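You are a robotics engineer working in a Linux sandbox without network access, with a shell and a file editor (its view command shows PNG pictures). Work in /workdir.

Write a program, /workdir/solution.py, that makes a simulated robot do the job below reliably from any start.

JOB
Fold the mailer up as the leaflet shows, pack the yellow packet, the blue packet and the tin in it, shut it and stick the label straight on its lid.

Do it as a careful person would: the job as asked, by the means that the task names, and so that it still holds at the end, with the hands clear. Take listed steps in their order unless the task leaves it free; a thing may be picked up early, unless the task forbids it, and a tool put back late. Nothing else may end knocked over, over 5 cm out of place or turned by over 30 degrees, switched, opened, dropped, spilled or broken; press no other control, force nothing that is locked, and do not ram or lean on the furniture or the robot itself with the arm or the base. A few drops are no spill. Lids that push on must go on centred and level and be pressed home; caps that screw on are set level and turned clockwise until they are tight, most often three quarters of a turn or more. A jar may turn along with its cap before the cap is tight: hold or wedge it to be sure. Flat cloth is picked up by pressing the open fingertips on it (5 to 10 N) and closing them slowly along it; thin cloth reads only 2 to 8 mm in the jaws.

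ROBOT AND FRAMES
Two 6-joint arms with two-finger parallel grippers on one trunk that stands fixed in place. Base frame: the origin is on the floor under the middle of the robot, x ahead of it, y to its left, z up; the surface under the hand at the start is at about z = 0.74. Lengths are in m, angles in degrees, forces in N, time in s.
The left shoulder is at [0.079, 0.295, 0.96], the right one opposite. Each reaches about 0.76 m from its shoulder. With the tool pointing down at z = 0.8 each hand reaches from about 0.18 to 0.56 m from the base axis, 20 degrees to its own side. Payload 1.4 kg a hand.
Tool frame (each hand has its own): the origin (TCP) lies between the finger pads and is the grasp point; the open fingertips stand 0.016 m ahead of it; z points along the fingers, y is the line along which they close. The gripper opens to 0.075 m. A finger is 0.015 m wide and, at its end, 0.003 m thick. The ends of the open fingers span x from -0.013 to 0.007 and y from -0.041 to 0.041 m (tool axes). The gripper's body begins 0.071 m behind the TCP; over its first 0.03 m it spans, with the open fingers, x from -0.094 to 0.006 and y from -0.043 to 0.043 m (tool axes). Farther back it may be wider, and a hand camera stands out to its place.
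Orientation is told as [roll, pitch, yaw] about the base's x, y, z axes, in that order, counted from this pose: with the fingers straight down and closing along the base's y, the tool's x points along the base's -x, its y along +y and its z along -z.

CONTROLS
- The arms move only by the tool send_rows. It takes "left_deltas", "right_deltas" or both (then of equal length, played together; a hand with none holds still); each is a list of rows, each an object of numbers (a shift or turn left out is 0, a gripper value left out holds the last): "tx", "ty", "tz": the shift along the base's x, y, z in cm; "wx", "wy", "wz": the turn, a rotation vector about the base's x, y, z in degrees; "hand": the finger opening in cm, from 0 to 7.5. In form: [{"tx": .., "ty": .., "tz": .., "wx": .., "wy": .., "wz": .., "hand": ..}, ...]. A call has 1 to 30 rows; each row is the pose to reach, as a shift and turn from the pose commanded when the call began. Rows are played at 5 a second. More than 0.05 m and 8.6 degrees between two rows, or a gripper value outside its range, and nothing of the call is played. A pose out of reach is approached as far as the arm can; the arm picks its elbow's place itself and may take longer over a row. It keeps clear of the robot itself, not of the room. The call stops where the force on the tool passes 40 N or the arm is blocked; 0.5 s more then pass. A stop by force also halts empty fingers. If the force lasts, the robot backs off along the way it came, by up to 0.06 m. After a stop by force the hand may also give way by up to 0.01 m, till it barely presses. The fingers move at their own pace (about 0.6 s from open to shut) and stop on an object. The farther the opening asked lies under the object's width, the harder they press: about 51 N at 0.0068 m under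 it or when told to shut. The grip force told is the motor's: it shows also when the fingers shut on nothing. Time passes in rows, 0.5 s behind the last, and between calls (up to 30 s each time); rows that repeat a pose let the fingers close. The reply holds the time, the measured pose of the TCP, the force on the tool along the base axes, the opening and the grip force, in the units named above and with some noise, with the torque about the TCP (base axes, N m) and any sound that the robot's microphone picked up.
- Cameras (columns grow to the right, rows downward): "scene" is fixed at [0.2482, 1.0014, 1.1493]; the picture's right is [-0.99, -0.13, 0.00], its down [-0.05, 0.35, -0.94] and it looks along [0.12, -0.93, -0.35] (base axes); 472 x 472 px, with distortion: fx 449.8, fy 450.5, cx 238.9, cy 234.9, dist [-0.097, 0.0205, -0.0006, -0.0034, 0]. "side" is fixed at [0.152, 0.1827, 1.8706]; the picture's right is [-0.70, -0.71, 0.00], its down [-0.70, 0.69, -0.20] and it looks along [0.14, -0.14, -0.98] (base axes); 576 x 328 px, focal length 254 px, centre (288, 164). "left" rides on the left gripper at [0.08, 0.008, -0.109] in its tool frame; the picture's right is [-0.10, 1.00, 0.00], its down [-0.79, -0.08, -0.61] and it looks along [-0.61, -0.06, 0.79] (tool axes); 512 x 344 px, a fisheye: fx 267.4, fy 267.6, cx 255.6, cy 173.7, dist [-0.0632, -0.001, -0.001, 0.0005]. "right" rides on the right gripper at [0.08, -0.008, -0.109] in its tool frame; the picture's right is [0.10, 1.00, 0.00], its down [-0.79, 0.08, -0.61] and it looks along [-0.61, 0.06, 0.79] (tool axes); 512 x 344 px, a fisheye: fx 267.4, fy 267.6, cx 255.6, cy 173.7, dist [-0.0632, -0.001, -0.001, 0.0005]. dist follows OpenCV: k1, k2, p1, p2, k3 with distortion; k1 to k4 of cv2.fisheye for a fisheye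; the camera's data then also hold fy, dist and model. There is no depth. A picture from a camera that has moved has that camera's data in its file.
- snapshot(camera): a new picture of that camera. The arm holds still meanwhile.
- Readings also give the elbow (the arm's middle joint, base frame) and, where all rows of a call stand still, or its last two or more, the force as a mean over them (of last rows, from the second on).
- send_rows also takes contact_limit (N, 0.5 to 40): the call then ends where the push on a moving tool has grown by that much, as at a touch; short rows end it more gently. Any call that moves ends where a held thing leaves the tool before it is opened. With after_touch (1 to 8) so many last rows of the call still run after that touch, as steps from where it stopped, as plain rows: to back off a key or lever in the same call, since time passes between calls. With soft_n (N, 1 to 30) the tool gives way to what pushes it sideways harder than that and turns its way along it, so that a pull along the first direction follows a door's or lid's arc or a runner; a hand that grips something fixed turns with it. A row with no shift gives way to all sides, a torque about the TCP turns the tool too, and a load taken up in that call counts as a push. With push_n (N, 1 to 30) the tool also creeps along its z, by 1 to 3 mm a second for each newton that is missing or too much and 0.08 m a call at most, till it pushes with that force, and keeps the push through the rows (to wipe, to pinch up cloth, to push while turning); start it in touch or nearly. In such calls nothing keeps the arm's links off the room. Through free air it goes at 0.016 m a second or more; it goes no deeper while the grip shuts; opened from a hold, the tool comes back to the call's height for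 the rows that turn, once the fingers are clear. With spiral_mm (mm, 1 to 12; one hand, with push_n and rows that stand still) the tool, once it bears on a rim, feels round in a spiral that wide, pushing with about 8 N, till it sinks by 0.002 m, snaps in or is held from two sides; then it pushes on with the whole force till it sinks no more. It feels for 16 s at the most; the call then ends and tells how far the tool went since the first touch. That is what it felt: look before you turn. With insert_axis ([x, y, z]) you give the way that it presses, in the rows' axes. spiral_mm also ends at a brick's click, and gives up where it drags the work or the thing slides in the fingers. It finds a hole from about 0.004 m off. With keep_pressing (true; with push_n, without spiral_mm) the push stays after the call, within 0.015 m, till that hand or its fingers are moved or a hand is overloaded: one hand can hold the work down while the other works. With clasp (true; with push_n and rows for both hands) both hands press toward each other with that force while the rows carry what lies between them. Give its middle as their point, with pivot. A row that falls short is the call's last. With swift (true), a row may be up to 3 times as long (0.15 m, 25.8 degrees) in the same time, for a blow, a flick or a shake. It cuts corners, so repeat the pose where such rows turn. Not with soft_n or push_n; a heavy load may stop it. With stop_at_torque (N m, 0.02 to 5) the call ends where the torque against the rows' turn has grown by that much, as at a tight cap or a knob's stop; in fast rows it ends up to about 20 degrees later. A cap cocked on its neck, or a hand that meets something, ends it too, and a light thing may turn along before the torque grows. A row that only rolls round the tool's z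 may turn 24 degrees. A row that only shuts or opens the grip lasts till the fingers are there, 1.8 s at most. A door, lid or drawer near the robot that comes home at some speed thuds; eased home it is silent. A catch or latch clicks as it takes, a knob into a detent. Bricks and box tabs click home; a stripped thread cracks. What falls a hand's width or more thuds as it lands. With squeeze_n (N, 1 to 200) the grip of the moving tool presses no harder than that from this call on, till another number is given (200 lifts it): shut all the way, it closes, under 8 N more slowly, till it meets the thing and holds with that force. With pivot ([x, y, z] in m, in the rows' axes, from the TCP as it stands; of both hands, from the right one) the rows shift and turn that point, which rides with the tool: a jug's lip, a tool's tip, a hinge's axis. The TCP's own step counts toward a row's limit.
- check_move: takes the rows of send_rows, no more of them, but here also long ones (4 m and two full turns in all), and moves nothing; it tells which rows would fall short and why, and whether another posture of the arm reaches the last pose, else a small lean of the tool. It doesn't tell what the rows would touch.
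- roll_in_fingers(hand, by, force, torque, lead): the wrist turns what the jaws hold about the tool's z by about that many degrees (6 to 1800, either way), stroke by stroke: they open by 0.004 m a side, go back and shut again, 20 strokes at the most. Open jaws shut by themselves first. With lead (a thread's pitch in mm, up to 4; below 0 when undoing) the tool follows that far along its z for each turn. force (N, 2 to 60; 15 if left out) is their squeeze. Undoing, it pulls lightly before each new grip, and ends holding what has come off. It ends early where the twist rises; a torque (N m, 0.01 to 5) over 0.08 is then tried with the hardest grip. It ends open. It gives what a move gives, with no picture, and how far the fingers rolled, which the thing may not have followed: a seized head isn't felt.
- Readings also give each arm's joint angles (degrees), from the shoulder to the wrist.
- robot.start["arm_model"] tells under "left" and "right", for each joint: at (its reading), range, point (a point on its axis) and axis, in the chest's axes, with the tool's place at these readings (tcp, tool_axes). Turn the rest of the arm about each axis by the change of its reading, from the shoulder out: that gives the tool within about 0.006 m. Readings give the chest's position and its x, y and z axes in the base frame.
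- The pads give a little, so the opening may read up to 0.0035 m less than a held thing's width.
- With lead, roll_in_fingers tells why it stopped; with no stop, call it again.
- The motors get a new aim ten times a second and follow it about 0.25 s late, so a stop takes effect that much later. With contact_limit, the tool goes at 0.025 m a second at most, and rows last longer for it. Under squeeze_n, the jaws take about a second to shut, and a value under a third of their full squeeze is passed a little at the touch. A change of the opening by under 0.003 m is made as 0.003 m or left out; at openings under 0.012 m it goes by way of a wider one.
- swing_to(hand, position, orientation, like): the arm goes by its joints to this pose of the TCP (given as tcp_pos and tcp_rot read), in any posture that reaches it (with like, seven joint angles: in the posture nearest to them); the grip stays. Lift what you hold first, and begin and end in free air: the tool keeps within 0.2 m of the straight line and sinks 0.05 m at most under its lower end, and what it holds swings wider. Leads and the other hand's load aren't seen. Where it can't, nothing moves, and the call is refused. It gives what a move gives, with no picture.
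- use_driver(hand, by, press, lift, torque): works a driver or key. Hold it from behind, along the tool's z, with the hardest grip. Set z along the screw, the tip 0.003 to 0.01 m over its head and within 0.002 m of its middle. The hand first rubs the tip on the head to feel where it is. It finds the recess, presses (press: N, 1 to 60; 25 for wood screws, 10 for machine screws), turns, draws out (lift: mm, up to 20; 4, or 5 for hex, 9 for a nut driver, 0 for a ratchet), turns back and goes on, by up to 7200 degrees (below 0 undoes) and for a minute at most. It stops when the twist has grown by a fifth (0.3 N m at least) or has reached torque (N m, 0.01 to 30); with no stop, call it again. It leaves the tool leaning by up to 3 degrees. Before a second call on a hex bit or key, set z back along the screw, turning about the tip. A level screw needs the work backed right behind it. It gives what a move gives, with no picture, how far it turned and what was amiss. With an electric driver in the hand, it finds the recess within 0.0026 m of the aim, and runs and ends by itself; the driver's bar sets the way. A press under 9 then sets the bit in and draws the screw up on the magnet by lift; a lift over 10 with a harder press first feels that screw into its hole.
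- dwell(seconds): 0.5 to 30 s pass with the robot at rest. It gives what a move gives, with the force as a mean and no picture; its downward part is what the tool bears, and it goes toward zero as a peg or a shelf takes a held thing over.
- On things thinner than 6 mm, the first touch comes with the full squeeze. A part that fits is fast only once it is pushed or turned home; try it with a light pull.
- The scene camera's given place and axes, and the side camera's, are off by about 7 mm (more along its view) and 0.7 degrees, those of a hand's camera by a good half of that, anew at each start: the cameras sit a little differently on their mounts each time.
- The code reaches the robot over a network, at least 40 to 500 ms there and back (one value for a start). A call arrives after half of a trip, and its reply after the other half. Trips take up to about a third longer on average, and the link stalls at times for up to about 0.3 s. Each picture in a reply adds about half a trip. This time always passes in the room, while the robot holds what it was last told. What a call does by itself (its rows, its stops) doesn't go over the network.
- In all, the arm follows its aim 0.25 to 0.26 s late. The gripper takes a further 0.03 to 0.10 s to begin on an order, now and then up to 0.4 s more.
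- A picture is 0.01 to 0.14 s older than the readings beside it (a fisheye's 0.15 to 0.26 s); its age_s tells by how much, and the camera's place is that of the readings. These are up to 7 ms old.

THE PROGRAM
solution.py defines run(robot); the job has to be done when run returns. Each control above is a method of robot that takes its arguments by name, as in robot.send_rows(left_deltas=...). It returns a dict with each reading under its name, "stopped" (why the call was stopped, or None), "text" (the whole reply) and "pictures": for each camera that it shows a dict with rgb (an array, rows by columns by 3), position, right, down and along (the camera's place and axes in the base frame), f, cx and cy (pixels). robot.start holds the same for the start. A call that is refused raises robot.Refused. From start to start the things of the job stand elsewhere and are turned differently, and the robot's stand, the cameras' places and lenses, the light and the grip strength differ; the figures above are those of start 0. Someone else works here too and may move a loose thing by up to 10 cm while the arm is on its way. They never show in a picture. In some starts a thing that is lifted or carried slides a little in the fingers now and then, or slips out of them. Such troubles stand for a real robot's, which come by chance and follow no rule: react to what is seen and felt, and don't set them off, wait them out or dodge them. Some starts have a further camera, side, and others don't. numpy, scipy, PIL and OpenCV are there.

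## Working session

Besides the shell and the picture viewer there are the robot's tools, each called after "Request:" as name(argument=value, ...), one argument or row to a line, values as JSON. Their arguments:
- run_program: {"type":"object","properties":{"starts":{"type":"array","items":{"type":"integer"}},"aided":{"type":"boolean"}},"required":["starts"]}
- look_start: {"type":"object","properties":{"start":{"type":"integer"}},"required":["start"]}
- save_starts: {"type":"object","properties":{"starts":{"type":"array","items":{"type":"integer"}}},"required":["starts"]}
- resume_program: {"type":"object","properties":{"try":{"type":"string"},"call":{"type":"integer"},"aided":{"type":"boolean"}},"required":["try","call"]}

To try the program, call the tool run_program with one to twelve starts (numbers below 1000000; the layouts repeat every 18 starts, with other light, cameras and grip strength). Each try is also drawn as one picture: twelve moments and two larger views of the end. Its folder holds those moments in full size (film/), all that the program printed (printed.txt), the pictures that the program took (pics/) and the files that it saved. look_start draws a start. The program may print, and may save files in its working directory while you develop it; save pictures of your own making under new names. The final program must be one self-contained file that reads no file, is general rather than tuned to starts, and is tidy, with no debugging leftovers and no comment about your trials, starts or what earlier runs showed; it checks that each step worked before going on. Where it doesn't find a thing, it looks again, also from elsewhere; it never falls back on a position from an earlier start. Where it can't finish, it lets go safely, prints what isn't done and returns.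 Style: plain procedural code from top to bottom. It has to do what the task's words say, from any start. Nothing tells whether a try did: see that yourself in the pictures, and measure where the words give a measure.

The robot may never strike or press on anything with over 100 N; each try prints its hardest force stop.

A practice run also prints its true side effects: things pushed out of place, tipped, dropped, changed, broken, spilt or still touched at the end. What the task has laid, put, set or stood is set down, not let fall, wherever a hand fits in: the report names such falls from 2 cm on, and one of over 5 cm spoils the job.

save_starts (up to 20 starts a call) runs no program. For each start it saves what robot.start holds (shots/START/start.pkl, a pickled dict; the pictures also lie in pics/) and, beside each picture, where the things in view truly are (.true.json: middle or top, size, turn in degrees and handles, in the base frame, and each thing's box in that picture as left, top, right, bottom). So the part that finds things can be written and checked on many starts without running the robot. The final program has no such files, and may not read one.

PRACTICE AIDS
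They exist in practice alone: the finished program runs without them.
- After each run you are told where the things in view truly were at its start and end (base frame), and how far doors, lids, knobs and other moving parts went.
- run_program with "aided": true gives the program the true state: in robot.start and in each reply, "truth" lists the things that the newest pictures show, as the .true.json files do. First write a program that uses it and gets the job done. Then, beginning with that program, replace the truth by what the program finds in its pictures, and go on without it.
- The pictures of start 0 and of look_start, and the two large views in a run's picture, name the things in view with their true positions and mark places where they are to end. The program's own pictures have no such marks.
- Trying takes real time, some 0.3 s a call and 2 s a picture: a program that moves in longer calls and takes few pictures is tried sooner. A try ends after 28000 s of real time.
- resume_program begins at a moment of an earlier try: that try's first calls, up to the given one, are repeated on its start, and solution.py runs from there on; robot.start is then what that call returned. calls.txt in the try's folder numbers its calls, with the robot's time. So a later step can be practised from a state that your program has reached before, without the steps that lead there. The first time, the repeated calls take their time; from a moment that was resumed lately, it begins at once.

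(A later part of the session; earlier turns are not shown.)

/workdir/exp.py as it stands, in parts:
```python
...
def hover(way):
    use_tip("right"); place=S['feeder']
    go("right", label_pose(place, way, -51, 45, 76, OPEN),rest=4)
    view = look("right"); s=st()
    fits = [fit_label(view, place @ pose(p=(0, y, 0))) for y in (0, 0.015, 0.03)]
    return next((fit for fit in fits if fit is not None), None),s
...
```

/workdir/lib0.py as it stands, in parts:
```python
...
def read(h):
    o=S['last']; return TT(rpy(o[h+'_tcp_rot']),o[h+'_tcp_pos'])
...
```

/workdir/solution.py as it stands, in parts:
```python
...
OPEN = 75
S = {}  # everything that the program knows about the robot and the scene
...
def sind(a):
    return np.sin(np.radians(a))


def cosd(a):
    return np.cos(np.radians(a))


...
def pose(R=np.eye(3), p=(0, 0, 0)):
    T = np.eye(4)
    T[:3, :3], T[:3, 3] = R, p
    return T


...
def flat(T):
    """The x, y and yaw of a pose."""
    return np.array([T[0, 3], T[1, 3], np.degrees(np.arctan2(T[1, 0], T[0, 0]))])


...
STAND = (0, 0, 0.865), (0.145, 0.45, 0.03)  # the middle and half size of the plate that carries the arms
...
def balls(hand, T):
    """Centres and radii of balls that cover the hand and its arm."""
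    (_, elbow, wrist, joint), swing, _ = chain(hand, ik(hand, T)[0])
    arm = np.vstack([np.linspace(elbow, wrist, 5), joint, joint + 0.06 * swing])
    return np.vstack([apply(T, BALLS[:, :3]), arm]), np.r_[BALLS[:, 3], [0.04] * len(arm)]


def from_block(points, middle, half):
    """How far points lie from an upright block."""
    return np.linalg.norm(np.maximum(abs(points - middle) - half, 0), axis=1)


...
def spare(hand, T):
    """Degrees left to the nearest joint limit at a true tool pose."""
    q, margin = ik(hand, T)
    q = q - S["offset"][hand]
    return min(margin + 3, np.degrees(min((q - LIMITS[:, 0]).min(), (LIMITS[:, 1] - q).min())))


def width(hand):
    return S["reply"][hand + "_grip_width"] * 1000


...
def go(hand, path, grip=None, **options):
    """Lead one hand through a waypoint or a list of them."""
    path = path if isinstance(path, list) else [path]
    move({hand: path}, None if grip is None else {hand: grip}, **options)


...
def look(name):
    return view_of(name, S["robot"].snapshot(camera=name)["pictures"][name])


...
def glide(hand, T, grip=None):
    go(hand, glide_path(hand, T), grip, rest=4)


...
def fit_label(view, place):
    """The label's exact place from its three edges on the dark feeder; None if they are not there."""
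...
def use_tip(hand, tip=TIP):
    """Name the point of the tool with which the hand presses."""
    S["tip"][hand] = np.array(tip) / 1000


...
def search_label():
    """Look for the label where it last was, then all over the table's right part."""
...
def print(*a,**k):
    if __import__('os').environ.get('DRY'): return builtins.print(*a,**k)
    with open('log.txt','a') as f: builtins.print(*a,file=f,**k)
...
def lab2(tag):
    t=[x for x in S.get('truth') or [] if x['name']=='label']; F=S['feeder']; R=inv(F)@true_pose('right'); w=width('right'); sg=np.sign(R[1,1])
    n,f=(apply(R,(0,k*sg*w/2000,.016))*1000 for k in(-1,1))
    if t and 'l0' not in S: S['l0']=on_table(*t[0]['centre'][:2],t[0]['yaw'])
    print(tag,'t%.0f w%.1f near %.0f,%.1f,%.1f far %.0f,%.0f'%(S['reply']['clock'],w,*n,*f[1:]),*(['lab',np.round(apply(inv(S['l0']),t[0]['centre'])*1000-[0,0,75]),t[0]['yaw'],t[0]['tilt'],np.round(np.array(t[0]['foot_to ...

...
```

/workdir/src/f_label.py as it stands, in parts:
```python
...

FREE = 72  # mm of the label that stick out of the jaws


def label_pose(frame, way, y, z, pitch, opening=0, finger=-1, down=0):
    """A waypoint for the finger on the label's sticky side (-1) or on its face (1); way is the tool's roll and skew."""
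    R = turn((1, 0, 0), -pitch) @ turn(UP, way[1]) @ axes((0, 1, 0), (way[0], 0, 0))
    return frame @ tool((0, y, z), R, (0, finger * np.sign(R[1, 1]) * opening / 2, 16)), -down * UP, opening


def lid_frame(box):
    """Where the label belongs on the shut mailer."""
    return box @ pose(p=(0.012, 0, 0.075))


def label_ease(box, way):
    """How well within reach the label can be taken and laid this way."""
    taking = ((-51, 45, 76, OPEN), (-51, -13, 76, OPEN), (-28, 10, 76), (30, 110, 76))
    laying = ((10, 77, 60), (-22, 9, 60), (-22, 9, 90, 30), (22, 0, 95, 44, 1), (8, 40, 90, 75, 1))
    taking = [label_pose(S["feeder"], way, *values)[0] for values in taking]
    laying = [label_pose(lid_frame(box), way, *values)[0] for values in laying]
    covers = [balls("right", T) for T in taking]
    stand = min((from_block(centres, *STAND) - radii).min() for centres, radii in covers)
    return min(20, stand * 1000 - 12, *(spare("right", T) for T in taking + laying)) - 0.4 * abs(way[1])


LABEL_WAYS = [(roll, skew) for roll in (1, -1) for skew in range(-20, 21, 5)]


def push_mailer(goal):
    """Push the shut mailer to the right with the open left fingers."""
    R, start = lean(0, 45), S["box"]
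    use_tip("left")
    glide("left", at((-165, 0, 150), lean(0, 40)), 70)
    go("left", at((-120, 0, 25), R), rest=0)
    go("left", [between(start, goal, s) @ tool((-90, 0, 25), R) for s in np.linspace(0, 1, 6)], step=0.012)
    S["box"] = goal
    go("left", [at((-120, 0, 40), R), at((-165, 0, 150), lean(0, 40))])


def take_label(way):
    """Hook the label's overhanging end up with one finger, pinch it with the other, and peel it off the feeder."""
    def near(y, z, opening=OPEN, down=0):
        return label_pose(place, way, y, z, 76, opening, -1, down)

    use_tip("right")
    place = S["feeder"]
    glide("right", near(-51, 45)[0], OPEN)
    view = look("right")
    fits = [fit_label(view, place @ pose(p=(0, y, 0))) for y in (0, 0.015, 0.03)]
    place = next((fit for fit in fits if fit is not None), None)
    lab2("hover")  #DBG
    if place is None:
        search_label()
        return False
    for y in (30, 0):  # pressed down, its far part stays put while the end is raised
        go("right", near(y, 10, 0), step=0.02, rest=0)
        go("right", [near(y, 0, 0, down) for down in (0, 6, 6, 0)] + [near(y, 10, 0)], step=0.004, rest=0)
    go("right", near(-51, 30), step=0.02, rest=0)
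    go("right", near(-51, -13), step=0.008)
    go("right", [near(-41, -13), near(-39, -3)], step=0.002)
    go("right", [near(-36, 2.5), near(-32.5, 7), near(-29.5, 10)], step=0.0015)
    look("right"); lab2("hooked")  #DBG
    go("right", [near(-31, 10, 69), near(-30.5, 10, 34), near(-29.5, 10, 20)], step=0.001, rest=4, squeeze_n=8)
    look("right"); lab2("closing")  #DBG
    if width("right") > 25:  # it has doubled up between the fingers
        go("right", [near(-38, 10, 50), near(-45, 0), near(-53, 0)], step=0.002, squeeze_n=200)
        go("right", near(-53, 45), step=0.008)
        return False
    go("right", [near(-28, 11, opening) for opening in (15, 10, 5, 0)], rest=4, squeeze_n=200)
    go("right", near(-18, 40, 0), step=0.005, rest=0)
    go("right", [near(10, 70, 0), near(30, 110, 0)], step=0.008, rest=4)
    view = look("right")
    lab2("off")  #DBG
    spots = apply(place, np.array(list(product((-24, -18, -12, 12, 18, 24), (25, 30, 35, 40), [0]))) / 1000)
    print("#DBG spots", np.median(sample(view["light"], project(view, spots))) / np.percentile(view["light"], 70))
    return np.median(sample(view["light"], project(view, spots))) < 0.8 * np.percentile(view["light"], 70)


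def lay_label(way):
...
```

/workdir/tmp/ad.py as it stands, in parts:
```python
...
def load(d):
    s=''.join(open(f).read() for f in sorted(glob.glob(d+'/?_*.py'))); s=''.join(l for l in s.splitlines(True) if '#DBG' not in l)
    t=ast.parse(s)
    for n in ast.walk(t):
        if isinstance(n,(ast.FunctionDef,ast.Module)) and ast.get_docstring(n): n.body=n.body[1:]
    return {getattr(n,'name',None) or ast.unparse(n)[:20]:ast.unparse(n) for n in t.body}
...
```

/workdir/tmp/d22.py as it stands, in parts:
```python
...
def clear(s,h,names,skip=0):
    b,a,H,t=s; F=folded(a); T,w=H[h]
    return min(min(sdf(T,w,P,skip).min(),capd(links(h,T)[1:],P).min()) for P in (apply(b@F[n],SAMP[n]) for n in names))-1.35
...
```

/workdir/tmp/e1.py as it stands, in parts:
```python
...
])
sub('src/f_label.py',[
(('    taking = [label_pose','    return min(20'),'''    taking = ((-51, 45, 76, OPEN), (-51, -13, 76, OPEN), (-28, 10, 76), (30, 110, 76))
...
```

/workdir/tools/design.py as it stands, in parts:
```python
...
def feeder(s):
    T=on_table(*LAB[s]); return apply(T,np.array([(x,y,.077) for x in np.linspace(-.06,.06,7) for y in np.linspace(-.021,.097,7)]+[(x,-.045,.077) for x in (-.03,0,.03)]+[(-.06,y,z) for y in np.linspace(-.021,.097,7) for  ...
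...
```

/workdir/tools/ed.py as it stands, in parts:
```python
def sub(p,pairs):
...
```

Request:
run_program(
  starts=[208,250,256,262,254,269],
  aided=true,
)

```text
start 208: the program ran to its end; ended at 343 s after 158 calls; force stops 0; side effects: none; picture: runs/092_start208/film.png
truly, at the start (base frame, m): mailer middle [0.318, 0.043, 0.741], turned -89.0 degrees; packet middle [0.545, 0.334, 0.748], turned -162.0 degrees; mailer inside top [0.322, 0.043, 0.743], turned -89.0 degrees; packet middle [0.43, 0.455, 0.748], turned -149.0 degrees; tin middle [0.568, 0.236, 0.748], turned 177.0 degrees; label middle [0.268, -0.288, 0.815], turned -102.0 degrees; mailer front wall middle [0.228, 0.041, 0.741], turned to -0.0 degrees (shut 90.0, open 0.0); mailer right front ear middle [0.23, -0.07, 0.741], turned to -0.0 degrees (shut 90.0, open 0.0); mailer left inner wall middle [0.315, 0.249, 0.741], turned to 0.0 degrees (shut 90.0, open 0.0); mailer right outer wall middle [0.32, -0.085, 0.741], turned to -0.0 degrees (shut 90.0, open 0.0); mailer left wall top middle [0.315, 0.21, 0.741], turned to 0.0 degrees (shut 90.0, open 0.0); mailer right wall top middle [0.32, -0.125, 0.741], turned to 0.0 degrees (shut 90.0, open 0.0); mailer left outer wall middle [0.316, 0.17, 0.741], turned to -0.0 degrees (shut 90.0, open 0.0); mailer right back ear middle [0.409, -0.067, 0.741], turned to 0.0 degrees (shut 90.0, open 0.0); mailer back wall middle [0.408, 0.044, 0.741], turned to -0.0 degrees (shut 90.0, open 0.0); mailer right inner wall middle [0.321, -0.164, 0.741], turned to 0.0 degrees (shut 90.0, open 0.0)
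truly, at the end (base frame, m): mailer middle [0.318, 0.043, 0.741], turned -89.0 degrees; packet middle [0.545, 0.334, 0.748], turned -162.0 degrees; mailer inside top [0.322, 0.043, 0.743], turned -89.0 degrees; packet middle [0.43, 0.455, 0.748], turned -149.0 degrees; tin middle [0.568, 0.236, 0.748], turned 177.0 degrees; label middle [0.307, -0.296, 0.815], turned -101.0 degrees; label feeder middle [0.305, -0.296, 0.777], turned -102.0 degrees; mailer right inner wall middle [0.321, -0.164, 0.741], turned to 0.0 degrees (shut 90.0, open 0.0); mailer right wall top middle [0.32, -0.125, 0.741], turned to 0.0 degrees (shut 90.0, open 0.0); mailer right outer wall middle [0.32, -0.085, 0.741], turned to -0.0 degrees (shut 90.0, open 0.0); mailer right front ear middle [0.23, -0.07, 0.741], turned to -0.0 degrees (shut 90.0, open 0.0); mailer left inner wall middle [0.315, 0.249, 0.741], turned to 0.0 degrees (shut 90.0, open 0.0); mailer right back ear middle [0.409, -0.067, 0.741], turned to 0.0 degrees (shut 90.0, open 0.0); mailer left wall top middle [0.315, 0.21, 0.741], turned to 0.0 degrees (shut 90.0, open 0.0); mailer left outer wall middle [0.316, 0.17, 0.741], turned to -0.0 degrees (shut 90.0, open 0.0); mailer front wall middle [0.228, 0.041, 0.741], turned to -0.0 degrees (shut 90.0, open 0.0)
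truly, parts that move: mailer front wall turns from 90 (shut) to 0 (open) degrees: -0 at the start, -0 to -0 on the way, -0 at the end; mailer right front ear turns from 90 (shut) to 0 (open) degrees: -0 at the start, -0 to -0 on the way, -0 at the end; mailer left inner wall turns from 90 (shut) to 0 (open) degrees: 0 at the start, 0 to 0 on the way, 0 at the end; mailer right outer wall turns from 90 (shut) to 0 (open) degrees: -0 at the start, -0 to -0 on the way, -0 at the end; mailer left wall top turns from 90 (shut) to 0 (open) degrees: 0 at the start, 0 to 0 on the way, 0 at the end; mailer right wall top turns from 90 (shut) to 0 (open) degrees: 0 at the start, 0 to 0 on the way, 0 at the end; mailer left outer wall turns from 90 (shut) to 0 (open) degrees: -0 at the start, -0 to -0 on the way, -0 at the end; mailer right back ear turns from 90 (shut) to 0 (open) degrees: 0 at the start, 0 to 0 on the way, 0 at the end
FAILED Failed('slid') t 342.5

start 250: the program ran to its end; ended at 606 s after 257 calls; force stops 0; side effects: rm label is still touched; picture: runs/092_start250/film.png
truly, at the start (base frame, m): mailer middle [0.341, 0.116, 0.741], turned -55.0 degrees; packet middle [0.309, 0.427, 0.748], turned 106.0 degrees; mailer inside top [0.345, 0.118, 0.743], turned -55.0 degrees; packet middle [0.395, 0.484, 0.748], turned -99.0 degrees; tin middle [0.527, 0.416, 0.748], turned 35.0 degrees; label middle [0.425, -0.234, 0.815], turned -127.0 degrees; mailer right front ear middle [0.331, -0.027, 0.741], turned to -0.0 degrees (shut 90.0, open 0.0); mailer front wall middle [0.267, 0.065, 0.741], turned to -0.0 degrees (shut 90.0, open 0.0); mailer right outer wall middle [0.414, 0.011, 0.741], turned to -0.0 degrees (shut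 90.0, open 0.0); mailer right wall top middle [0.436, -0.022, 0.741], turned to 0.0 degrees (shut 90.0, open 0.0); mailer left front ear middle [0.205, 0.157, 0.741], turned to -0.0 degrees (shut 90.0, open 0.0); mailer right inner wall middle [0.459, -0.054, 0.741], turned to 0.0 degrees (shut 90.0, open 0.0); mailer right back ear middle [0.478, 0.075, 0.741], turned to 0.0 degrees (shut 90.0, open 0.0); mailer back wall middle [0.416, 0.167, 0.741], turned to -0.0 degrees (shut 90.0, open 0.0); mailer left outer wall middle [0.269, 0.221, 0.741], turned to -0.0 degrees (shut 90.0, open 0.0); mailer left wall top middle [0.246, 0.254, 0.741], turned to 0.0 degrees (shut 90.0, open 0.0)
truly, at the end (base frame, m): mailer middle [0.341, 0.116, 0.741], turned -55.0 degrees; packet middle [0.309, 0.427, 0.748], turned 106.0 degrees; mailer inside top [0.345, 0.118, 0.743], turned -55.0 degrees; packet middle [0.395, 0.484, 0.748], turned -99.0 degrees; tin middle [0.527, 0.416, 0.748], turned 35.0 degrees; label middle [0.453, -0.255, 0.898], turned -128.0 degrees; label feeder middle [0.456, -0.257, 0.777], turned -127.0 degrees; mailer right inner wall middle [0.459, -0.054, 0.741], turned to 0.0 degrees (shut 90.0, open 0.0); mailer left inner wall middle [0.224, 0.286, 0.741], turned to 0.0 degrees (shut 90.0, open 0.0); mailer left wall top middle [0.246, 0.254, 0.741], turned to 0.0 degrees (shut 90.0, open 0.0); mailer left back ear middle [0.351, 0.258, 0.741], turned to 0.0 degrees (shut 90.0, open 0.0); mailer right wall top middle [0.436, -0.022, 0.741], turned to 0.0 degrees (shut 90.0, open 0.0); mailer left lid wing middle [0.428, 0.305, 0.741], turned to 0.0 degrees (shut 90.0, open 0.0); mailer left outer wall middle [0.269, 0.221, 0.741], turned to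 -0.0 degrees (shut 90.0, open 0.0); mailer right front ear middle [0.331, -0.027, 0.741], turned to -0.0 degrees (shut 90.0, open 0.0); mailer right outer wall middle [0.414, 0.011, 0.741], turned to -0.0 degrees (shut 90.0, open 0.0)
truly, parts that move: mailer right front ear turns from 90 (shut) to 0 (open) degrees: -0 at the start, -0 to -0 on the way, -0 at the end; mailer front wall turns from 90 (shut) to 0 (open) degrees: -0 at the start, -0 to -0 on the way, -0 at the end; mailer right outer wall turns from 90 (shut) to 0 (open) degrees: -0 at the start, -0 to -0 on the way, -0 at the end; mailer right wall top turns from 90 (shut) to 0 (open) degrees: 0 at the start, 0 to 0 on the way, 0 at the end; mailer left front ear turns from 90 (shut) to 0 (open) degrees: -0 at the start, -0 to -0 on the way, -0 at the end; mailer right inner wall turns from 90 (shut) to 0 (open) degrees: 0 at the start, 0 to 0 on the way, 0 at the end; mailer right back ear turns from 90 (shut) to 0 (open) degrees: 0 at the start, 0 to 0 on the way, 0 at the end; mailer back wall turns from 90 (shut) to 0 (open) degrees: -0 at the start, -0 to -0 on the way, -0 at the end

start 256: the program ran to its end; ended at 572 s after 256 calls; force stops 0; side effects: rm label is still touched; picture: runs/092_start256/film.png
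truly, at the start (base frame, m): mailer middle [0.357, -0.086, 0.741], turned -80.0 degrees; packet middle [0.362, 0.326, 0.748], turned -72.0 degrees; mailer inside top [0.361, -0.085, 0.743], turned -80.0 degrees; packet middle [0.589, 0.208, 0.748], turned -60.0 degrees; tin middle [0.663, 0.328, 0.748], turned -164.0 degrees; label middle [0.453, -0.413, 0.815], turned -76.0 degrees; mailer front wall middle [0.268, -0.101, 0.741], turned to -0.0 degrees (shut 90.0, open 0.0); mailer left inner wall middle [0.321, 0.118, 0.741], turned to 0.0 degrees (shut 90.0, open 0.0); mailer back wall middle [0.447, -0.07, 0.741], turned to -0.0 degrees (shut 90.0, open 0.0); mailer left front ear middle [0.25, 0.009, 0.741], turned to -0.0 degrees (shut 90.0, open 0.0); mailer left outer wall middle [0.335, 0.04, 0.741], turned to -0.0 degrees (shut 90.0, open 0.0); mailer right front ear middle [0.289, -0.211, 0.741], turned to -0.0 degrees (shut 90.0, open 0.0); mailer right outer wall middle [0.379, -0.211, 0.741], turned to -0.0 degrees (shut 90.0, open 0.0); mailer left wall top middle [0.328, 0.079, 0.741], turned to 0.0 degrees (shut 90.0, open 0.0); mailer left back ear middle [0.426, 0.04, 0.741], turned to 0.0 degrees (shut 90.0, open 0.0); mailer right back ear middle [0.464, -0.18, 0.741], turned to 0.0 degrees (shut 90.0, open 0.0)
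truly, at the end (base frame, m): mailer middle [0.357, -0.086, 0.741], turned -80.0 degrees; packet middle [0.362, 0.326, 0.748], turned -72.0 degrees; mailer inside top [0.361, -0.085, 0.743], turned -80.0 degrees; packet middle [0.589, 0.208, 0.748], turned -60.0 degrees; tin middle [0.663, 0.328, 0.748], turned -164.0 degrees; label middle [0.511, -0.398, 0.885], turned -75.0 degrees; label feeder middle [0.49, -0.403, 0.777], turned -75.0 degrees; mailer right inner wall middle [0.393, -0.289, 0.741], turned to 0.0 degrees (shut 90.0, open 0.0); mailer right wall top middle [0.386, -0.25, 0.741], turned to 0.0 degrees (shut 90.0, open 0.0); mailer right back ear middle [0.464, -0.18, 0.741], turned to 0.0 degrees (shut 90.0, open 0.0); mailer right outer wall middle [0.379, -0.211, 0.741], turned to -0.0 degrees (shut 90.0, open 0.0); mailer right lid wing middle [0.552, -0.16, 0.741], turned to 0.0 degrees (shut 90.0, open 0.0); mailer right front ear middle [0.289, -0.211, 0.741], turned to -0.0 degrees (shut 90.0, open 0.0); mailer back wall middle [0.447, -0.07, 0.741], turned to -0.0 degrees (shut 90.0, open 0.0); mailer left inner wall middle [0.321, 0.118, 0.741], turned to 0.0 degrees (shut 90.0, open 0.0); mailer lid middle [0.534, -0.054, 0.741], turned to -0.0 degrees (shut 90.0, open 0.0)
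truly, parts that move: mailer front wall turns from 90 (shut) to 0 (open) degrees: -0 at the start, -0 to -0 on the way, -0 at the end; mailer left inner wall turns from 90 (shut) to 0 (open) degrees: 0 at the start, 0 to 0 on the way, 0 at the end; mailer back wall turns from 90 (shut) to 0 (open) degrees: -0 at the start, -0 to -0 on the way, -0 at the end; mailer left front ear turns from 90 (shut) to 0 (open) degrees: -0 at the start, -0 to -0 on the way, -0 at the end; mailer left outer wall turns from 90 (shut) to 0 (open) degrees: -0 at the start, -0 to -0 on the way, -0 at the end; mailer right front ear turns from 90 (shut) to 0 (open) degrees: -0 at the start, -0 to -0 on the way, -0 at the end; mailer right outer wall turns from 90 (shut) to 0 (open) degrees: -0 at the start, -0 to -0 on the way, -0 at the end; mailer left wall top turns from 90 (shut) to 0 (open) degrees: 0 at the start, 0 to 0 on the way, 0 at the end

start 262: the program ran to its end; ended at 561 s after 257 calls; force stops 0; side effects: rm label is still touched; picture: runs/092_start262/film.png
truly, at the start (base frame, m): mailer middle [0.318, 0.043, 0.741], turned -89.0 degrees; packet middle [0.545, 0.334, 0.748], turned -162.0 degrees; mailer inside top [0.322, 0.043, 0.743], turned -89.0 degrees; packet middle [0.43, 0.455, 0.748], turned -149.0 degrees; tin middle [0.568, 0.236, 0.748], turned 177.0 degrees; label middle [0.268, -0.288, 0.815], turned -102.0 degrees; mailer front wall middle [0.228, 0.041, 0.741], turned to -0.0 degrees (shut 90.0, open 0.0); mailer right front ear middle [0.23, -0.07, 0.741], turned to -0.0 degrees (shut 90.0, open 0.0); mailer right outer wall middle [0.32, -0.085, 0.741], turned to -0.0 degrees (shut 90.0, open 0.0); mailer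 right wall top middle [0.32, -0.125, 0.741], turned to 0.0 degrees (shut 90.0, open 0.0); mailer right back ear middle [0.409, -0.067, 0.741], turned to 0.0 degrees (shut 90.0, open 0.0); mailer back wall middle [0.408, 0.044, 0.741], turned to -0.0 degrees (shut 90.0, open 0.0); mailer right inner wall middle [0.321, -0.164, 0.741], turned to 0.0 degrees (shut 90.0, open 0.0); mailer left front ear middle [0.227, 0.153, 0.741], turned to -0.0 degrees (shut 90.0, open 0.0); mailer left outer wall middle [0.316, 0.17, 0.741], turned to -0.0 degrees (shut 90.0, open 0.0); mailer left back ear middle [0.405, 0.156, 0.741], turned to 0.0 degrees (shut 90.0, open 0.0)
truly, at the end (base frame, m): mailer middle [0.318, 0.043, 0.741], turned -89.0 degrees; packet middle [0.545, 0.334, 0.748], turned -162.0 degrees; mailer inside top [0.322, 0.043, 0.743], turned -89.0 degrees; packet middle [0.43, 0.455, 0.748], turned -149.0 degrees; tin middle [0.568, 0.236, 0.748], turned 177.0 degrees; label middle [0.313, -0.296, 0.901], turned -102.0 degrees; label feeder middle [0.305, -0.296, 0.777], turned -102.0 degrees; mailer right inner wall middle [0.321, -0.164, 0.741], turned to 0.0 degrees (shut 90.0, open 0.0); mailer right wall top middle [0.32, -0.125, 0.741], turned to 0.0 degrees (shut 90.0, open 0.0); mailer right outer wall middle [0.32, -0.085, 0.741], turned to -0.0 degrees (shut 90.0, open 0.0); mailer left inner wall middle [0.315, 0.249, 0.741], turned to 0.0 degrees (shut 90.0, open 0.0); mailer right front ear middle [0.23, -0.07, 0.741], turned to -0.0 degrees (shut 90.0, open 0.0); mailer left wall top middle [0.315, 0.21, 0.741], turned to 0.0 degrees (shut 90.0, open 0.0); mailer right back ear middle [0.409, -0.067, 0.741], turned to 0.0 degrees (shut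 90.0, open 0.0); mailer left outer wall middle [0.316, 0.17, 0.741], turned to -0.0 degrees (shut 90.0, open 0.0); mailer left front ear middle [0.227, 0.153, 0.741], turned to -0.0 degrees (shut 90.0, open 0.0)
truly, parts that move: mailer front wall turns from 90 (shut) to 0 (open) degrees: -0 at the start, -0 to -0 on the way, -0 at the end; mailer right front ear turns from 90 (shut) to 0 (open) degrees: -0 at the start, -0 to -0 on the way, -0 at the end; mailer right outer wall turns from 90 (shut) to 0 (open) degrees: -0 at the start, -0 to -0 on the way, -0 at the end; mailer right wall top turns from 90 (shut) to 0 (open) degrees: 0 at the start, 0 to 0 on the way, 0 at the end; mailer right back ear turns from 90 (shut) to 0 (open) degrees: 0 at the start, 0 to 0 on the way, 0 at the end; mailer back wall turns from 90 (shut) to 0 (open) degrees: -0 at the start, -0 to -0 on the way, -0 at the end; mailer right inner wall turns from 90 (shut) to 0 (open) degrees: 0 at the start, 0 to 0 on the way, 0 at the end; mailer left front ear turns from 90 (shut) to 0 (open) degrees: -0 at the start, -0 to -0 on the way, -0 at the end

start 254: the program ran to its end; ended at 481 s after 224 calls; force stops 0; side effects: none; picture: runs/092_start254/film.png
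truly, at the start (base frame, m): mailer middle [0.485, -0.043, 0.741], turned 144.0 degrees; packet middle [0.451, 0.376, 0.748], turned -130.0 degrees; mailer inside top [0.483, -0.046, 0.743], turned 144.0 degrees; packet middle [0.408, 0.208, 0.748], turned 30.0 degrees; tin middle [0.603, 0.389, 0.748], turned 175.0 degrees; label middle [0.405, -0.336, 0.815], turned -126.0 degrees; mailer right lid wing middle [0.294, -0.127, 0.741], turned to 0.0 degrees (shut 90.0, open 0.0); mailer right back ear middle [0.342, -0.051, 0.741], turned to 0.0 degrees (shut 90.0, open 0.0); mailer lid middle [0.381, -0.189, 0.741], turned to -0.0 degrees (shut 90.0, open 0.0); mailer right inner wall middle [0.317, 0.077, 0.741], turned to 0.0 degrees (shut 90.0, open 0.0); mailer back wall middle [0.432, -0.117, 0.741], turned to -0.0 degrees (shut 90.0, open 0.0); mailer right wall top middle [0.349, 0.054, 0.741], turned to 0.0 degrees (shut 90.0, open 0.0); mailer right front ear middle [0.446, 0.094, 0.741], turned to -0.0 degrees (shut 90.0, open 0.0); mailer right outer wall middle [0.381, 0.031, 0.741], turned to -0.0 degrees (shut 90.0, open 0.0); mailer tuck flap middle [0.331, -0.258, 0.741], turned to -0.0 degrees (shut 90.0, open 0.0); mailer left lid wing middle [0.468, -0.251, 0.741], turned to 0.0 degrees (shut 90.0, open 0.0)
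truly, at the end (base frame, m): mailer middle [0.485, -0.043, 0.741], turned 144.0 degrees; packet middle [0.451, 0.376, 0.748], turned -130.0 degrees; mailer inside top [0.483, -0.046, 0.743], turned 144.0 degrees; packet middle [0.408, 0.208, 0.748], turned 30.0 degrees; tin middle [0.603, 0.389, 0.748], turned 175.0 degrees; label middle [0.427, -0.352, 0.815], turned -127.0 degrees; label feeder middle [0.436, -0.358, 0.777], turned -126.0 degrees; mailer tuck flap middle [0.331, -0.258, 0.741], turned to -0.0 degrees (shut 90.0, open 0.0); mailer left lid wing middle [0.468, -0.251, 0.741], turned to 0.0 degrees (shut 90.0, open 0.0); mailer lid middle [0.381, -0.189, 0.741], turned to -0.0 degrees (shut 90.0, open 0.0); mailer left back ear middle [0.524, -0.18, 0.741], turned to 0.0 degrees (shut 90.0, open 0.0); mailer back wall middle [0.432, -0.117, 0.741], turned to -0.0 degrees (shut 90.0, open 0.0); mailer right lid wing middle [0.294, -0.127, 0.741], turned to 0.0 degrees (shut 90.0, open 0.0); mailer right back ear middle [0.342, -0.051, 0.741], turned to 0.0 degrees (shut 90.0, open 0.0); mailer left outer wall middle [0.589, -0.117, 0.741], turned to -0.0 degrees (shut 90.0, open 0.0); mailer left wall top middle [0.621, -0.141, 0.741], turned to 0.0 degrees (shut 90.0, open 0.0)
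truly, parts that move: mailer right lid wing turns from 90 (shut) to 0 (open) degrees: 0 at the start, 0 to 0 on the way, 0 at the end; mailer right back ear turns from 90 (shut) to 0 (open) degrees: 0 at the start, 0 to 0 on the way, 0 at the end; mailer lid turns from 90 (shut) to 0 (open) degrees: -0 at the start, -0 to -0 on the way, -0 at the end; mailer right inner wall turns from 90 (shut) to 0 (open) degrees: 0 at the start, 0 to 0 on the way, 0 at the end; mailer back wall turns from 90 (shut) to 0 (open) degrees: -0 at the start, -0 to -0 on the way, -0 at the end; mailer right wall top turns from 90 (shut) to 0 (open) degrees: 0 at the start, 0 to 0 on the way, 0 at the end; mailer right front ear turns from 90 (shut) to 0 (open) degrees: -0 at the start, -0 to -0 on the way, -0 at the end; mailer right outer wall turns from 90 (shut) to 0 (open) degrees: -0 at the start, -0 to -0 on the way, -0 at the end
FAILED Failed('slid') t 480.8

start 269: the program ran to its end; ended at 495 s after 212 calls; force stops 0; side effects: none; picture: runs/092_start269/film.png
truly, at the start (base frame, m): mailer middle [0.535, 0.04, 0.741], turned 66.0 degrees; packet middle [0.366, 0.504, 0.748], turned 88.0 degrees; mailer inside top [0.531, 0.042, 0.743], turned 66.0 degrees; packet middle [0.497, 0.53, 0.748], turned 57.0 degrees; tin middle [0.667, 0.393, 0.748], turned 80.0 degrees; label middle [0.531, -0.322, 0.815], turned -107.0 degrees; mailer left lid wing middle [0.328, 0.016, 0.741], turned to 0.0 degrees (shut 90.0, open 0.0); mailer right lid wing middle [0.415, 0.21, 0.741], turned to 0.0 degrees (shut 90.0, open 0.0); mailer tuck flap middle [0.293, 0.148, 0.741], turned to -0.0 degrees (shut 90.0, open 0.0); mailer left back ear middle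 [0.408, -0.025, 0.741], turned to 0.0 degrees (shut 90.0, open 0.0); mailer lid middle [0.371, 0.114, 0.741], turned to -0.0 degrees (shut 90.0, open 0.0); mailer right back ear middle [0.499, 0.178, 0.741], turned to 0.0 degrees (shut 90.0, open 0.0); mailer left wall top middle [0.466, -0.113, 0.741], turned to 0.0 degrees (shut 90.0, open 0.0); mailer left inner wall middle [0.45, -0.148, 0.741], turned to 0.0 degrees (shut 90.0, open 0.0); mailer back wall middle [0.452, 0.077, 0.741], turned to -0.0 degrees (shut 90.0, open 0.0); mailer left outer wall middle [0.483, -0.076, 0.741], turned to -0.0 degrees (shut 90.0, open 0.0)
truly, at the end (base frame, m): mailer middle [0.535, 0.04, 0.741], turned 66.0 degrees; packet middle [0.366, 0.504, 0.748], turned 88.0 degrees; mailer inside top [0.531, 0.042, 0.743], turned 66.0 degrees; packet middle [0.497, 0.53, 0.748], turned 57.0 degrees; tin middle [0.667, 0.393, 0.748], turned 80.0 degrees; label middle [0.556, -0.329, 0.816], turned -108.0 degrees; label feeder middle [0.568, -0.333, 0.777], turned -107.0 degrees; mailer left inner wall middle [0.45, -0.148, 0.741], turned to 0.0 degrees (shut 90.0, open 0.0); mailer left wall top middle [0.466, -0.113, 0.741], turned to 0.0 degrees (shut 90.0, open 0.0); mailer left front ear middle [0.57, -0.098, 0.741], turned to -0.0 degrees (shut 90.0, open 0.0); mailer left outer wall middle [0.483, -0.076, 0.741], turned to -0.0 degrees (shut 90.0, open 0.0); mailer right lid wing middle [0.415, 0.21, 0.741], turned to 0.0 degrees (shut 90.0, open 0.0); mailer left back ear middle [0.408, -0.025, 0.741], turned to 0.0 degrees (shut 90.0, open 0.0); mailer tuck flap middle [0.293, 0.148, 0.741], turned to -0.0 degrees (shut 90.0, open 0.0); mailer front wall middle [0.617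, 0.003, 0.741], turned to 0.0 degrees (shut 90.0, open 0.0); mailer right back ear middle [0.499, 0.178, 0.741], turned to 0.0 degrees (shut 90.0, open 0.0)
truly, parts that move: mailer left lid wing turns from 90 (shut) to 0 (open) degrees: 0 at the start, 0 to 0 on the way, 0 at the end; mailer right lid wing turns from 90 (shut) to 0 (open) degrees: 0 at the start, 0 to 0 on the way, 0 at the end; mailer tuck flap turns from 90 (shut) to 0 (open) degrees: -0 at the start, -0 to -0 on the way, -0 at the end; mailer left back ear turns from 90 (shut) to 0 (open) degrees: 0 at the start, 0 to 0 on the way, 0 at the end; mailer lid turns from 90 (shut) to 0 (open) degrees: -0 at the start, -0 to -0 on the way, -0 at the end; mailer right back ear turns from 90 (shut) to 0 (open) degrees: 0 at the start, 0 to 0 on the way, 0 at the end; mailer left wall top turns from 90 (shut) to 0 (open) degrees: 0 at the start, 0 to 0 on the way, 0 at the end; mailer left inner wall turns from 90 (shut) to 0 (open) degrees: 0 at the start, 0 to 0 on the way, 0 at the end
FAILED Failed('slid') t 494.3
```

```bash
cd /workdir; for s in 208 250 256 262 254 269; do echo == $s; sed -n '/CK lab/,$p' runs/092_start$s/log.txt | grep "^T \|^pinched\|^off\|stop\|LIMIT" | sed 's/  */ /g; s/^T \(.\) [^y]*\(y-\?[0-9]*\)[^|]*/\1 \2/; s/ top/\//g; s/| w[0-9]* /|/' | cut -c1-90; done
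```

```text
== 208
B y0|n-27,7 y5 t0/23 | w20 n-26,7 y5 t0/24
D y0|n-31,8 y5 t0/23 | w19 n-27,9 y17 t0/0
C y17|n-12,8 y23 t0/24 | w19 n-12,8 y23 t0/24
B y17|n-19,1 y18 t0/12 | w22 n-17,4 y19 t0/16
E y17|n-18,2 y19 t0/14 | w19 n-14,4 y20 t0/18
D y17|n-13,7 y23 t0/23 | w20 n-12,9 y24 t0/24
C y17|n-12,8 y23 t0/24 | w20 n-9,9 y40 t0/1
== 250
B y-0|n-30,4 y3 t0/22 | w19 n-29,5 y4 t0/22
D y-0|n-29,8 y5 t0/24 | w20 n-29,7 y6 t0/25
C y-0|n-28,7 y6 t0/25 | w22 n-30,7 y6 t0/24
B y-0|n-29,4 y4 t0/20 | w20 n-28,4 y4 t0/22
E y-0|n-28,5 y4 t0/21 | w19 n-29,4 y4 t0/22
D y-0|n-28,7 y6 t0/24 | w21 n-29,7 y6 t0/24
C y-0|n-29,7 y5 t0/23 | w21 n-29,7 y6 t0/25
B y-0|n-29,3 y4 t0/20 | w20 n-28,4 y4 t0/22
A y-0|n-29,8 y6 t0/24 | w19 n-27,7 y6 t0/26
D y-0|n-28,7 y6 t0/24 | w19 n-28,6 y6 t0/25
A y-0|n-29,7 y5 t0/24 | w21 n-29,7 y6 t0/25
E y-0|n-30,4 y3 t0/19 | w21 n-28,4 y4 t0/22
B y-0|n-29,3 y4 t0/19 | w20 n-29,3 y4 t0/21
pinched w0 n-21,9 y7 t0/27
off t605 w0.3 near -0,32.1,107.2 far 32,107 lab [-0. 35. 83.] -128.0 78 [ 39. 127.]
== 256
B y0|n-32,6 y4 t0/20 | w20 n-31,6 y4 t0/22
D y0|n-29,11 y7 t0/26 | w21 n-32,8 y10 t13/24
C y7|n-24,9 y14 t0/24 | w21 n-25,8 y13 t0/24
B y7|n-24,5 y11 t0/20 | w19 n-24,6 y11 t0/21
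E y7|n-23,5 y11 t0/21 | w20 n-24,6 y11 t0/22
D y7|n-24,10 y14 t0/24 | w20 n-25,8 y13 t0/24
C y7|n-25,8 y13 t0/23 | w21 n-26,9 y11 t21/29
B y8|n-23,7 y12 t0/22 | w19 n-24,6 y11 t0/21
A y8|n-22,11 y15 t0/25 | w20 n-23,8 y14 t0/25
D y8|n-25,9 y11 t19/29 | w21 n-25,7 y21 t0/1
A y21|n-14,8 y24 t0/20 | w21 n-13,10 y26 t0/23
E y22|n-21,-1 y22 t0/3 | w19 n-13,6 y24 t0/18
B y22|n-21,-1 y22 t0/3 | w21 n-21,1 y22 t0/5
pinched w0 n-6,22 y30 t0/27
off t572 w0.0 near -2,51.0,109.3 far 51,109 lab [-1. 60. 70.] -75.0 77 [ 26. 115.]
== 262
B y0|n-26,6 y4 t0/22 | w20 n-25,6 y4 t0/22
D y0|n-27,8 y5 t0/24 | w18 n-27,9 y6 t0/24
C y1|n-29,7 y5 t0/22 | w19 n-28,7 y5 t0/23
B y1|n-26,5 y4 t0/21 | w21 n-25,6 y5 t0/22
E y1|n-26,6 y5 t0/21 | w19 n-23,7 y6 t0/23
D y1|n-27,8 y5 t19/31 | w20 n-24,9 y15 t0/1
C y15|n-11,8 y21 t0/24 | w20 n-11,9 y21 t0/24
B y15|n-15,3 y17 t0/17 | w21 n-11,5 y19 t0/22
A y15|n-11,9 y21 t0/24 | w19 n-7,10 y25 t19/32
D y12|n-15,10 y18 t0/24 | w21 n-13,10 y18 t0/25
A y12|n-16,8 y17 t0/23 | w22 n-15,8 y17 t0/24
E y12|n-14,6 y16 t0/21 | w21 n-13,6 y17 t0/22
B y12|n-13,7 y17 t0/22 | w19 n-16,6 y15 t7/21
pinched w0 n-9,9 y16 t1/28
off t561 w0.2 near -3,44.8,108.5 far 45,109 lab [-2. 46. 86.] -102.0 77 [ 42. 130.]
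== 254
B y0|n-31,5 y3 t0/20 | w20 n-28,7 y4 t0/23
D y0|n-30,7 y5 t0/24 | w20 n-28,8 y6 t0/25
C y0|n-29,8 y6 t0/24 | w21 n-28,10 y11 t16/26
B y-2|n-30,6 y2 t0/22 | w21 n-30,6 y3 t0/22
E y-2|n-30,6 y1 t18/26 | w21 n-30,7 y2 t19/27
D y-2|n-31,8 y3 t0/24 | w19 n-31,9 y4 t0/25
C y-2|n-30,8 y4 t0/24 | w20 n-31,9 y4 t0/25
B y-2|n-30,5 y2 t0/20 | w19 n-29,7 y3 t0/23
A y-2|n-31,8 y4 t0/24 | w20 n-30,9 y9 t15/24
D y8|n-23,10 y13 t0/24 | w19 n-20,10 y14 t0/26
A y8|n-23,8 y12 t0/23 | w20 n-21,10 y27 t0/1
== 269
B y0|n-31,1 y2 t0/17 | w22 n-29,4 y3 t0/20
D y0|n-27,7 y6 t0/25 | w19 n-27,6 y5 t21/31
C y1|n-29,7 y5 t0/23 | w22 n-29,6 y4 t22/30
B y1|n-29,1 y3 t0/18 | w21 n-28,3 y4 t0/20
E y1|n-27,4 y4 t0/21 | w21 n-28,3 y4 t0/20
D y1|n-28,7 y6 t0/24 | w20 n-28,6 y16 t0/0
C y16|n-14,6 y20 t0/23 | w19 n-13,5 y20 t19/29
B y16|n-13,4 y19 t0/20 | w20 n-13,3 y19 t0/19
A y16|n-12,7 y21 t0/24 | w19 n-12,6 y25 t13/24
D y12|n-17,8 y17 t0/23 | w21 n-17,6 y26 t2/2
```

```bash
cd /workdir
python3 - <<'E'
import sys; sys.path.insert(0,'tools')
from ed import sub
sub('src/f_label.py',[
('''    """A waypoint for the finger on the label's sticky side (-1) or on its face (1); way is the tool's roll and skew."""
''','''    """A waypoint for the finger on the label's sticky side (-1) or on its face (1)."""
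'''),
('''FREE = 72  # mm of the label that stick out of the jaws
''','''FREE = 72  # mm of the label that stick out of the jaws
LABEL_WAYS = list(product((1, -1), range(-20, 21, 5), (64, 67, 70, 73, 76)))  # the tool's roll, skew and pitch
'''),
(('def label_ease(box, way):','def push_mailer(goal):'),'''def label_ease(box, way):
    """How well the label can be taken and laid this way. The flatter the tool, the less the label has to be bent."""
    taking = ((-51, 45, 76, OPEN), (-47, -13, way[2], 40), (-28, 10, way[2]), (30, 110, 76))
    laying = ((10, 77, 60), (-22, 9, 60), (-22, 9, 90, 30), (22, 0, 95, 44, 1), (8, 40, 90, 75, 1))
    taking = [label_pose(S["feeder"], way, *values)[0] for values in taking]
    laying = [label_pose(lid_frame(box), way, *values)[0] for values in laying]
    covers = [balls("right", T) for T in taking]
    stand = min((from_block(centres, *STAND) - radii).min() for centres, radii in covers) * 1000
    reach = min(spare("right", T) for T in taking + laying)
    return min(reach, 20) + min(stand, 27) - 0.4 * abs(way[1]) - 0.3 * way[2]


'''),
(('def take_label(way):','''    view = look("right")
    lab2("off")'''),'''def take_label(way):
    """Hook the label's overhanging end up with one finger, pinch it with the other, and peel it off the feeder."""
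    def near(y, z, opening=0, down=0, pitch=way[2]):
        return label_pose(place, way, y, z, pitch, opening, -1, down)

    def hooked(bend, opening, more=0):
        y = -13.7 - 30 * cosd(bend) + 13 * cosd(way[2]) / sind(way[2])
        return near(y + more, 30 * sind(bend) - 13, opening)

    use_tip("right")
    place = S["feeder"]
    glide("right", near(-51, 45, OPEN, pitch=76)[0], OPEN)
    view = look("right")
    fits = [fit_label(view, place @ pose(p=(0, y, 0))) for y in (0, 0.015, 0.03)]
    place = next((fit for fit in fits if fit is not None), None)
    lab2("hover")  #DBG
    if place is None:
        search_label()
        return False
    for y in (30, 0):  # pressed down, its far part stays put while the end is raised
        go("right", near(y, 10), step=0.02, rest=0)
        go("right", [near(y, 0, 0, down) for down in (0, 6, 6, 0)] + [near(y, 10)], step=0.004, rest=0)
    wide, bend = (np.interp(way[2], (64, 76), ends) for ends in ((38, 57), (43, 50)))
    go("right", near(-52, 30, wide), step=0.02, rest=0)
    go("right", [near(-52, 0, wide), hooked(0, wide, -9)], step=0.008)
    go("right", [hooked(0, wide), hooked(20, wide)], step=0.002)
    go("right", [hooked(angle, wide) for angle in np.linspace(20, bend, 4)[1:]], step=0.0015)
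    look("right"); lab2("hooked")  #DBG
    closing = [hooked(bend, wide - 6, -1.5), hooked(bend, 29, -1), hooked(bend, 20)]
    go("right", closing, step=0.001, rest=4, squeeze_n=8)
    look("right"); lab2("closing")  #DBG
    if width("right") > 25:  # it has doubled up between the fingers
        go("right", [near(-38, 10, 50), near(-45, 0, 50), near(-53, 0, 50)], step=0.002, squeeze_n=200)
        go("right", near(-53, 45, OPEN), step=0.008)
        return False
    go("right", [hooked(bend + 2, opening, 0.7) for opening in (15, 10, 5, 0)], rest=4, squeeze_n=200)
    go("right", near(-18, 40), step=0.005, rest=0)
    go("right", [near(10, 70), near(30, 110, pitch=76)], step=0.008, rest=4)
''')])
E
python3 tools/final.py; cp tmp/exp_full.py exp.py; python3 tools/build.py; cat > tmp/lp.py <<'E'
import sys,glob,pickle,json,time
import numpy as np
src=open('/workdir/solution.py').read(); G={}; exec(src,G); globals().update({k:v for k,v in G.items() if k!='print'})
for d in sorted(glob.glob('/workdir/runs/0[89][0-4]_start*/ck_pushed.pkl'),key=lambda f:int(f.split('start')[1].split('/')[0])%18):
    S.clear(); S.update(pickle.load(open(d,'rb'))); t=time.time()
    way=max(LABEL_WAYS,key=lambda w:label_ease(S['box'],w))
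    st=min((from_block(c,*STAND)-r).min() for c,r in [balls('right',label_pose(S['feeder'],way,*v)[0]) for v in ((-52,0,way[2],38+(way[2]-64)*1.6),(-28,10,way[2]))])
    n=int(d.split('start')[1].split('/')[0]); print(n%18,n,way,'%.0f st%.0f %.1fs'%(label_ease(S['box'],way),st*1000,time.time()-t),end=' | ')
E
python3 tmp/lp.py
```

```text
undefined set()
unused set()
2210 lines; >120: 0 max 120
no docstring: ['start_up']
0 162 (1, 0, 67) 27 st54 0.1s | 1 163 (-1, 0, 64) 23 st181 0.1s | 2 254 (1, 0, 64) 25 st111 0.1s | 2 164 (1, 0, 64) 21 st113 0.1s | 3 255 (-1, 0, 64) 22 st193 0.1s | 3 219 (-1, 0, 64) 28 st192 0.1s | 3 201 (-1, 0, 64) 28 st191 0.1s | 4 166 (-1, 0, 64) 24 st167 0.1s | 4 256 (-1, 0, 64) 22 st166 0.1s | 5 167 (1, -5, 76) 16 st27 0.1s | 6 204 (-1, 0, 64) 23 st223 0.1s | 6 258 (-1, 0, 64) 22 st223 0.1s | 7 205 (1, -10, 76) 1 st16 0.1s | 7 169 (1, -10, 76) -0 st16 0.1s | 8 224 (-1, 0, 64) 26 st40 0.1s | 9 189 (1, 0, 64) 26 st99 0.1s | 9 261 (1, 10, 64) 24 st91 0.1s | 9 243 (1, 10, 64) 23 st90 0.1s | 9 171 (1, 10, 64) 23 st91 0.1s | 10 262 (1, 0, 76) 22 st46 0.1s | 10 208 (1, 0, 73) 21 st44 0.1s | 11 227 (1, 0, 64) 19 st186 0.1s | 11 263 (1, 5, 64) 26 st182 0.1s | 11 209 (1, 5, 64) 26 st183 0.1s | 12 174 (1, 0, 64) 21 st136 0.1s | 13 175 (1, 0, 64) 28 st111 0.1s | 14 266 (1, 0, 64) 26 st143 0.1s | 14 176 (1, 0, 64) 25 st142 0.1s | 15 267 (1, 20, 64) 20 st243 0.1s | 15 177 (1, 20, 64) 20 st244 0.1s | 16 232 (1, 0, 64) 28 st125 0.1s | 16 268 (1, 0, 64) 28 st125 0.1s | 16 214 (1, 5, 64) 24 st120 0.1s | 17 215 (1, 5, 64) 26 st237 0.1s | 17 269 (-1, 0, 64) 23 st229 0.1s | 
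```

```bash
cd /workdir; grep -h "DBG way (" runs/080_start169/log.txt runs/084_start205/log.txt runs/080_start167/log.txt runs/080_start177/log.txt runs/091_start261/log.txt; cat > tmp/lp2.py <<'E'
import sys,glob,pickle,json,time
import numpy as np
src=open('/workdir/solution.py').read(); G={}; exec(src,G); globals().update({k:v for k,v in G.items() if k!='print'})
for d in ('080_start162','080_start167','084_start205','091_start262','084_start208','091_start261','091_start267'):
    S.clear(); S.update(pickle.load(open(f'/workdir/runs/{d}/ck_pushed.pkl','rb'))); print(d,np.round(flat(S['feeder']),3))
    for way in [(1,s,p) for s,p in ((0,64),(0,70),(0,76),(-10,76) if S['feeder'][0,3]<.33 else (10,64))]:
        w=38+(way[2]-64)*1.6
        taking = ((-51, 45, 76, OPEN), (-52,0,way[2],w), (-28, 10, way[2]), (30, 110, 76))
        laying = ((10, 77, 60), (-22, 9, 60), (-22, 9, 90, 30), (22, 0, 95, 44, 1), (8, 40, 90, 75, 1))
        tk = [label_pose(S["feeder"], way, *values)[0] for values in taking]
        ly = [label_pose(lid_frame(S['box']), way, *values)[0] for values in laying]
        print('  ',way,'st',*[round((from_block(c,*STAND)-r).min()*1000) for c,r in [balls('right',T) for T in tk]],'sp',*[round(spare('right',T)) for T in tk],'|',*[round(spare('right',T)) for T in ly])
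E
python3 tmp/lp2.py
```

```text
#DBG way (1, 0) 1.3123353027119684 [  0.4308  -0.0637 -81.818 ]
#DBG way (1, 0) 2.0833652065037587 [  0.4302  -0.0668 -81.7711]
#DBG way (1, 0) 13.727185169316797 [  0.431   -0.0671 -81.7638]
#DBG way (1, 20) 12.0 [  0.4339  -0.0659 -82.1563]
#DBG way (1, 10) 16.0 [  0.4101   0.0059 -81.9537]
080_start162 [   0.324   -0.397 -121.   ]
   (1, 0, 64) st 113 46 52 181 sp 41 20 21 39 | 59 58 30 21 27
   (1, 0, 70) st 113 62 64 181 sp 41 26 27 39 | 59 58 30 21 27
   (1, 0, 76) st 113 77 76 181 sp 41 33 32 39 | 59 58 30 21 27
   (1, -10, 76) st 128 91 91 190 sp 45 37 37 36 | 53 64 22 13 20
080_start167 [  0.259  -0.324 -98.5  ]
   (1, 0, 64) st 57 1 8 126 sp 26 6 7 33 | 59 58 28 20 26
   (1, 0, 70) st 57 15 17 126 sp 26 11 11 33 | 59 58 28 20 26
   (1, 0, 76) st 57 29 26 126 sp 26 16 16 33 | 59 58 28 20 26
   (1, -10, 76) st 57 31 28 126 sp 28 19 19 33 | 51 63 21 12 19
084_start205 [  0.247  -0.346 -98.5  ]
   (1, 0, 64) st 47 -11 -4 118 sp 23 3 4 34 | 61 57 30 22 28
   (1, 0, 70) st 47 3 5 118 sp 23 8 8 34 | 61 57 30 22 28
   (1, 0, 76) st 47 17 14 118 sp 23 13 13 34 | 61 57 30 22 28
   (1, -10, 76) st 47 20 16 117 sp 24 14 14 34 | 53 63 23 14 20
091_start262 [   0.278   -0.285 -101.5  ]
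   (1, 0, 64) st 74 21 28 142 sp 31 12 13 31 | 56 56 26 18 23
   (1, 0, 70) st 74 35 37 142 sp 31 17 17 31 | 56 56 26 18 23
   (1, 0, 76) st 74 49 46 142 sp 31 22 22 31 | 56 56 26 18 23
   (1, -10, 76) st 75 53 49 142 sp 35 27 27 28 | 47 61 18 10 16
084_start208 [   0.28    -0.286 -101.5  ]
   (1, 0, 64) st 76 24 31 144 sp 31 12 13 31 | 55 57 24 16 22
   (1, 0, 70) st 76 38 39 144 sp 31 17 17 31 | 55 57 24 16 22
   (1, 0, 76) st 76 52 48 144 sp 31 22 22 31 | 55 57 24 16 22
   (1, -10, 76) st 77 55 52 144 sp 35 27 27 28 | 47 61 17 8 14
091_start261 [   0.383   -0.194 -117.   ]
   (1, 0, 64) st 161 99 105 226 sp 39 50 51 26 | 49 63 19 9 17
   (1, 0, 70) st 161 116 118 226 sp 39 53 53 26 | 49 63 19 9 17
   (1, 0, 76) st 161 132 130 226 sp 39 49 48 26 | 49 63 19 9 17
   (1, 10, 64) st 147 91 97 211 sp 49 40 40 36 | 59 60 29 20 26
091_start267 [   0.569   -0.305 -124.   ]
   (1, 0, 64) st 230 243 242 205 sp 23 52 52 -22 | 57 58 26 18 23
   (1, 0, 70) st 230 238 238 205 sp 23 43 43 -22 | 57 58 26 18 23
   (1, 0, 76) st 230 230 232 205 sp 23 34 34 -22 | 57 58 26 18 23
   (1, 10, 64) st 244 247 248 222 sp 35 64 64 4 | 54 51 33 25 30
```

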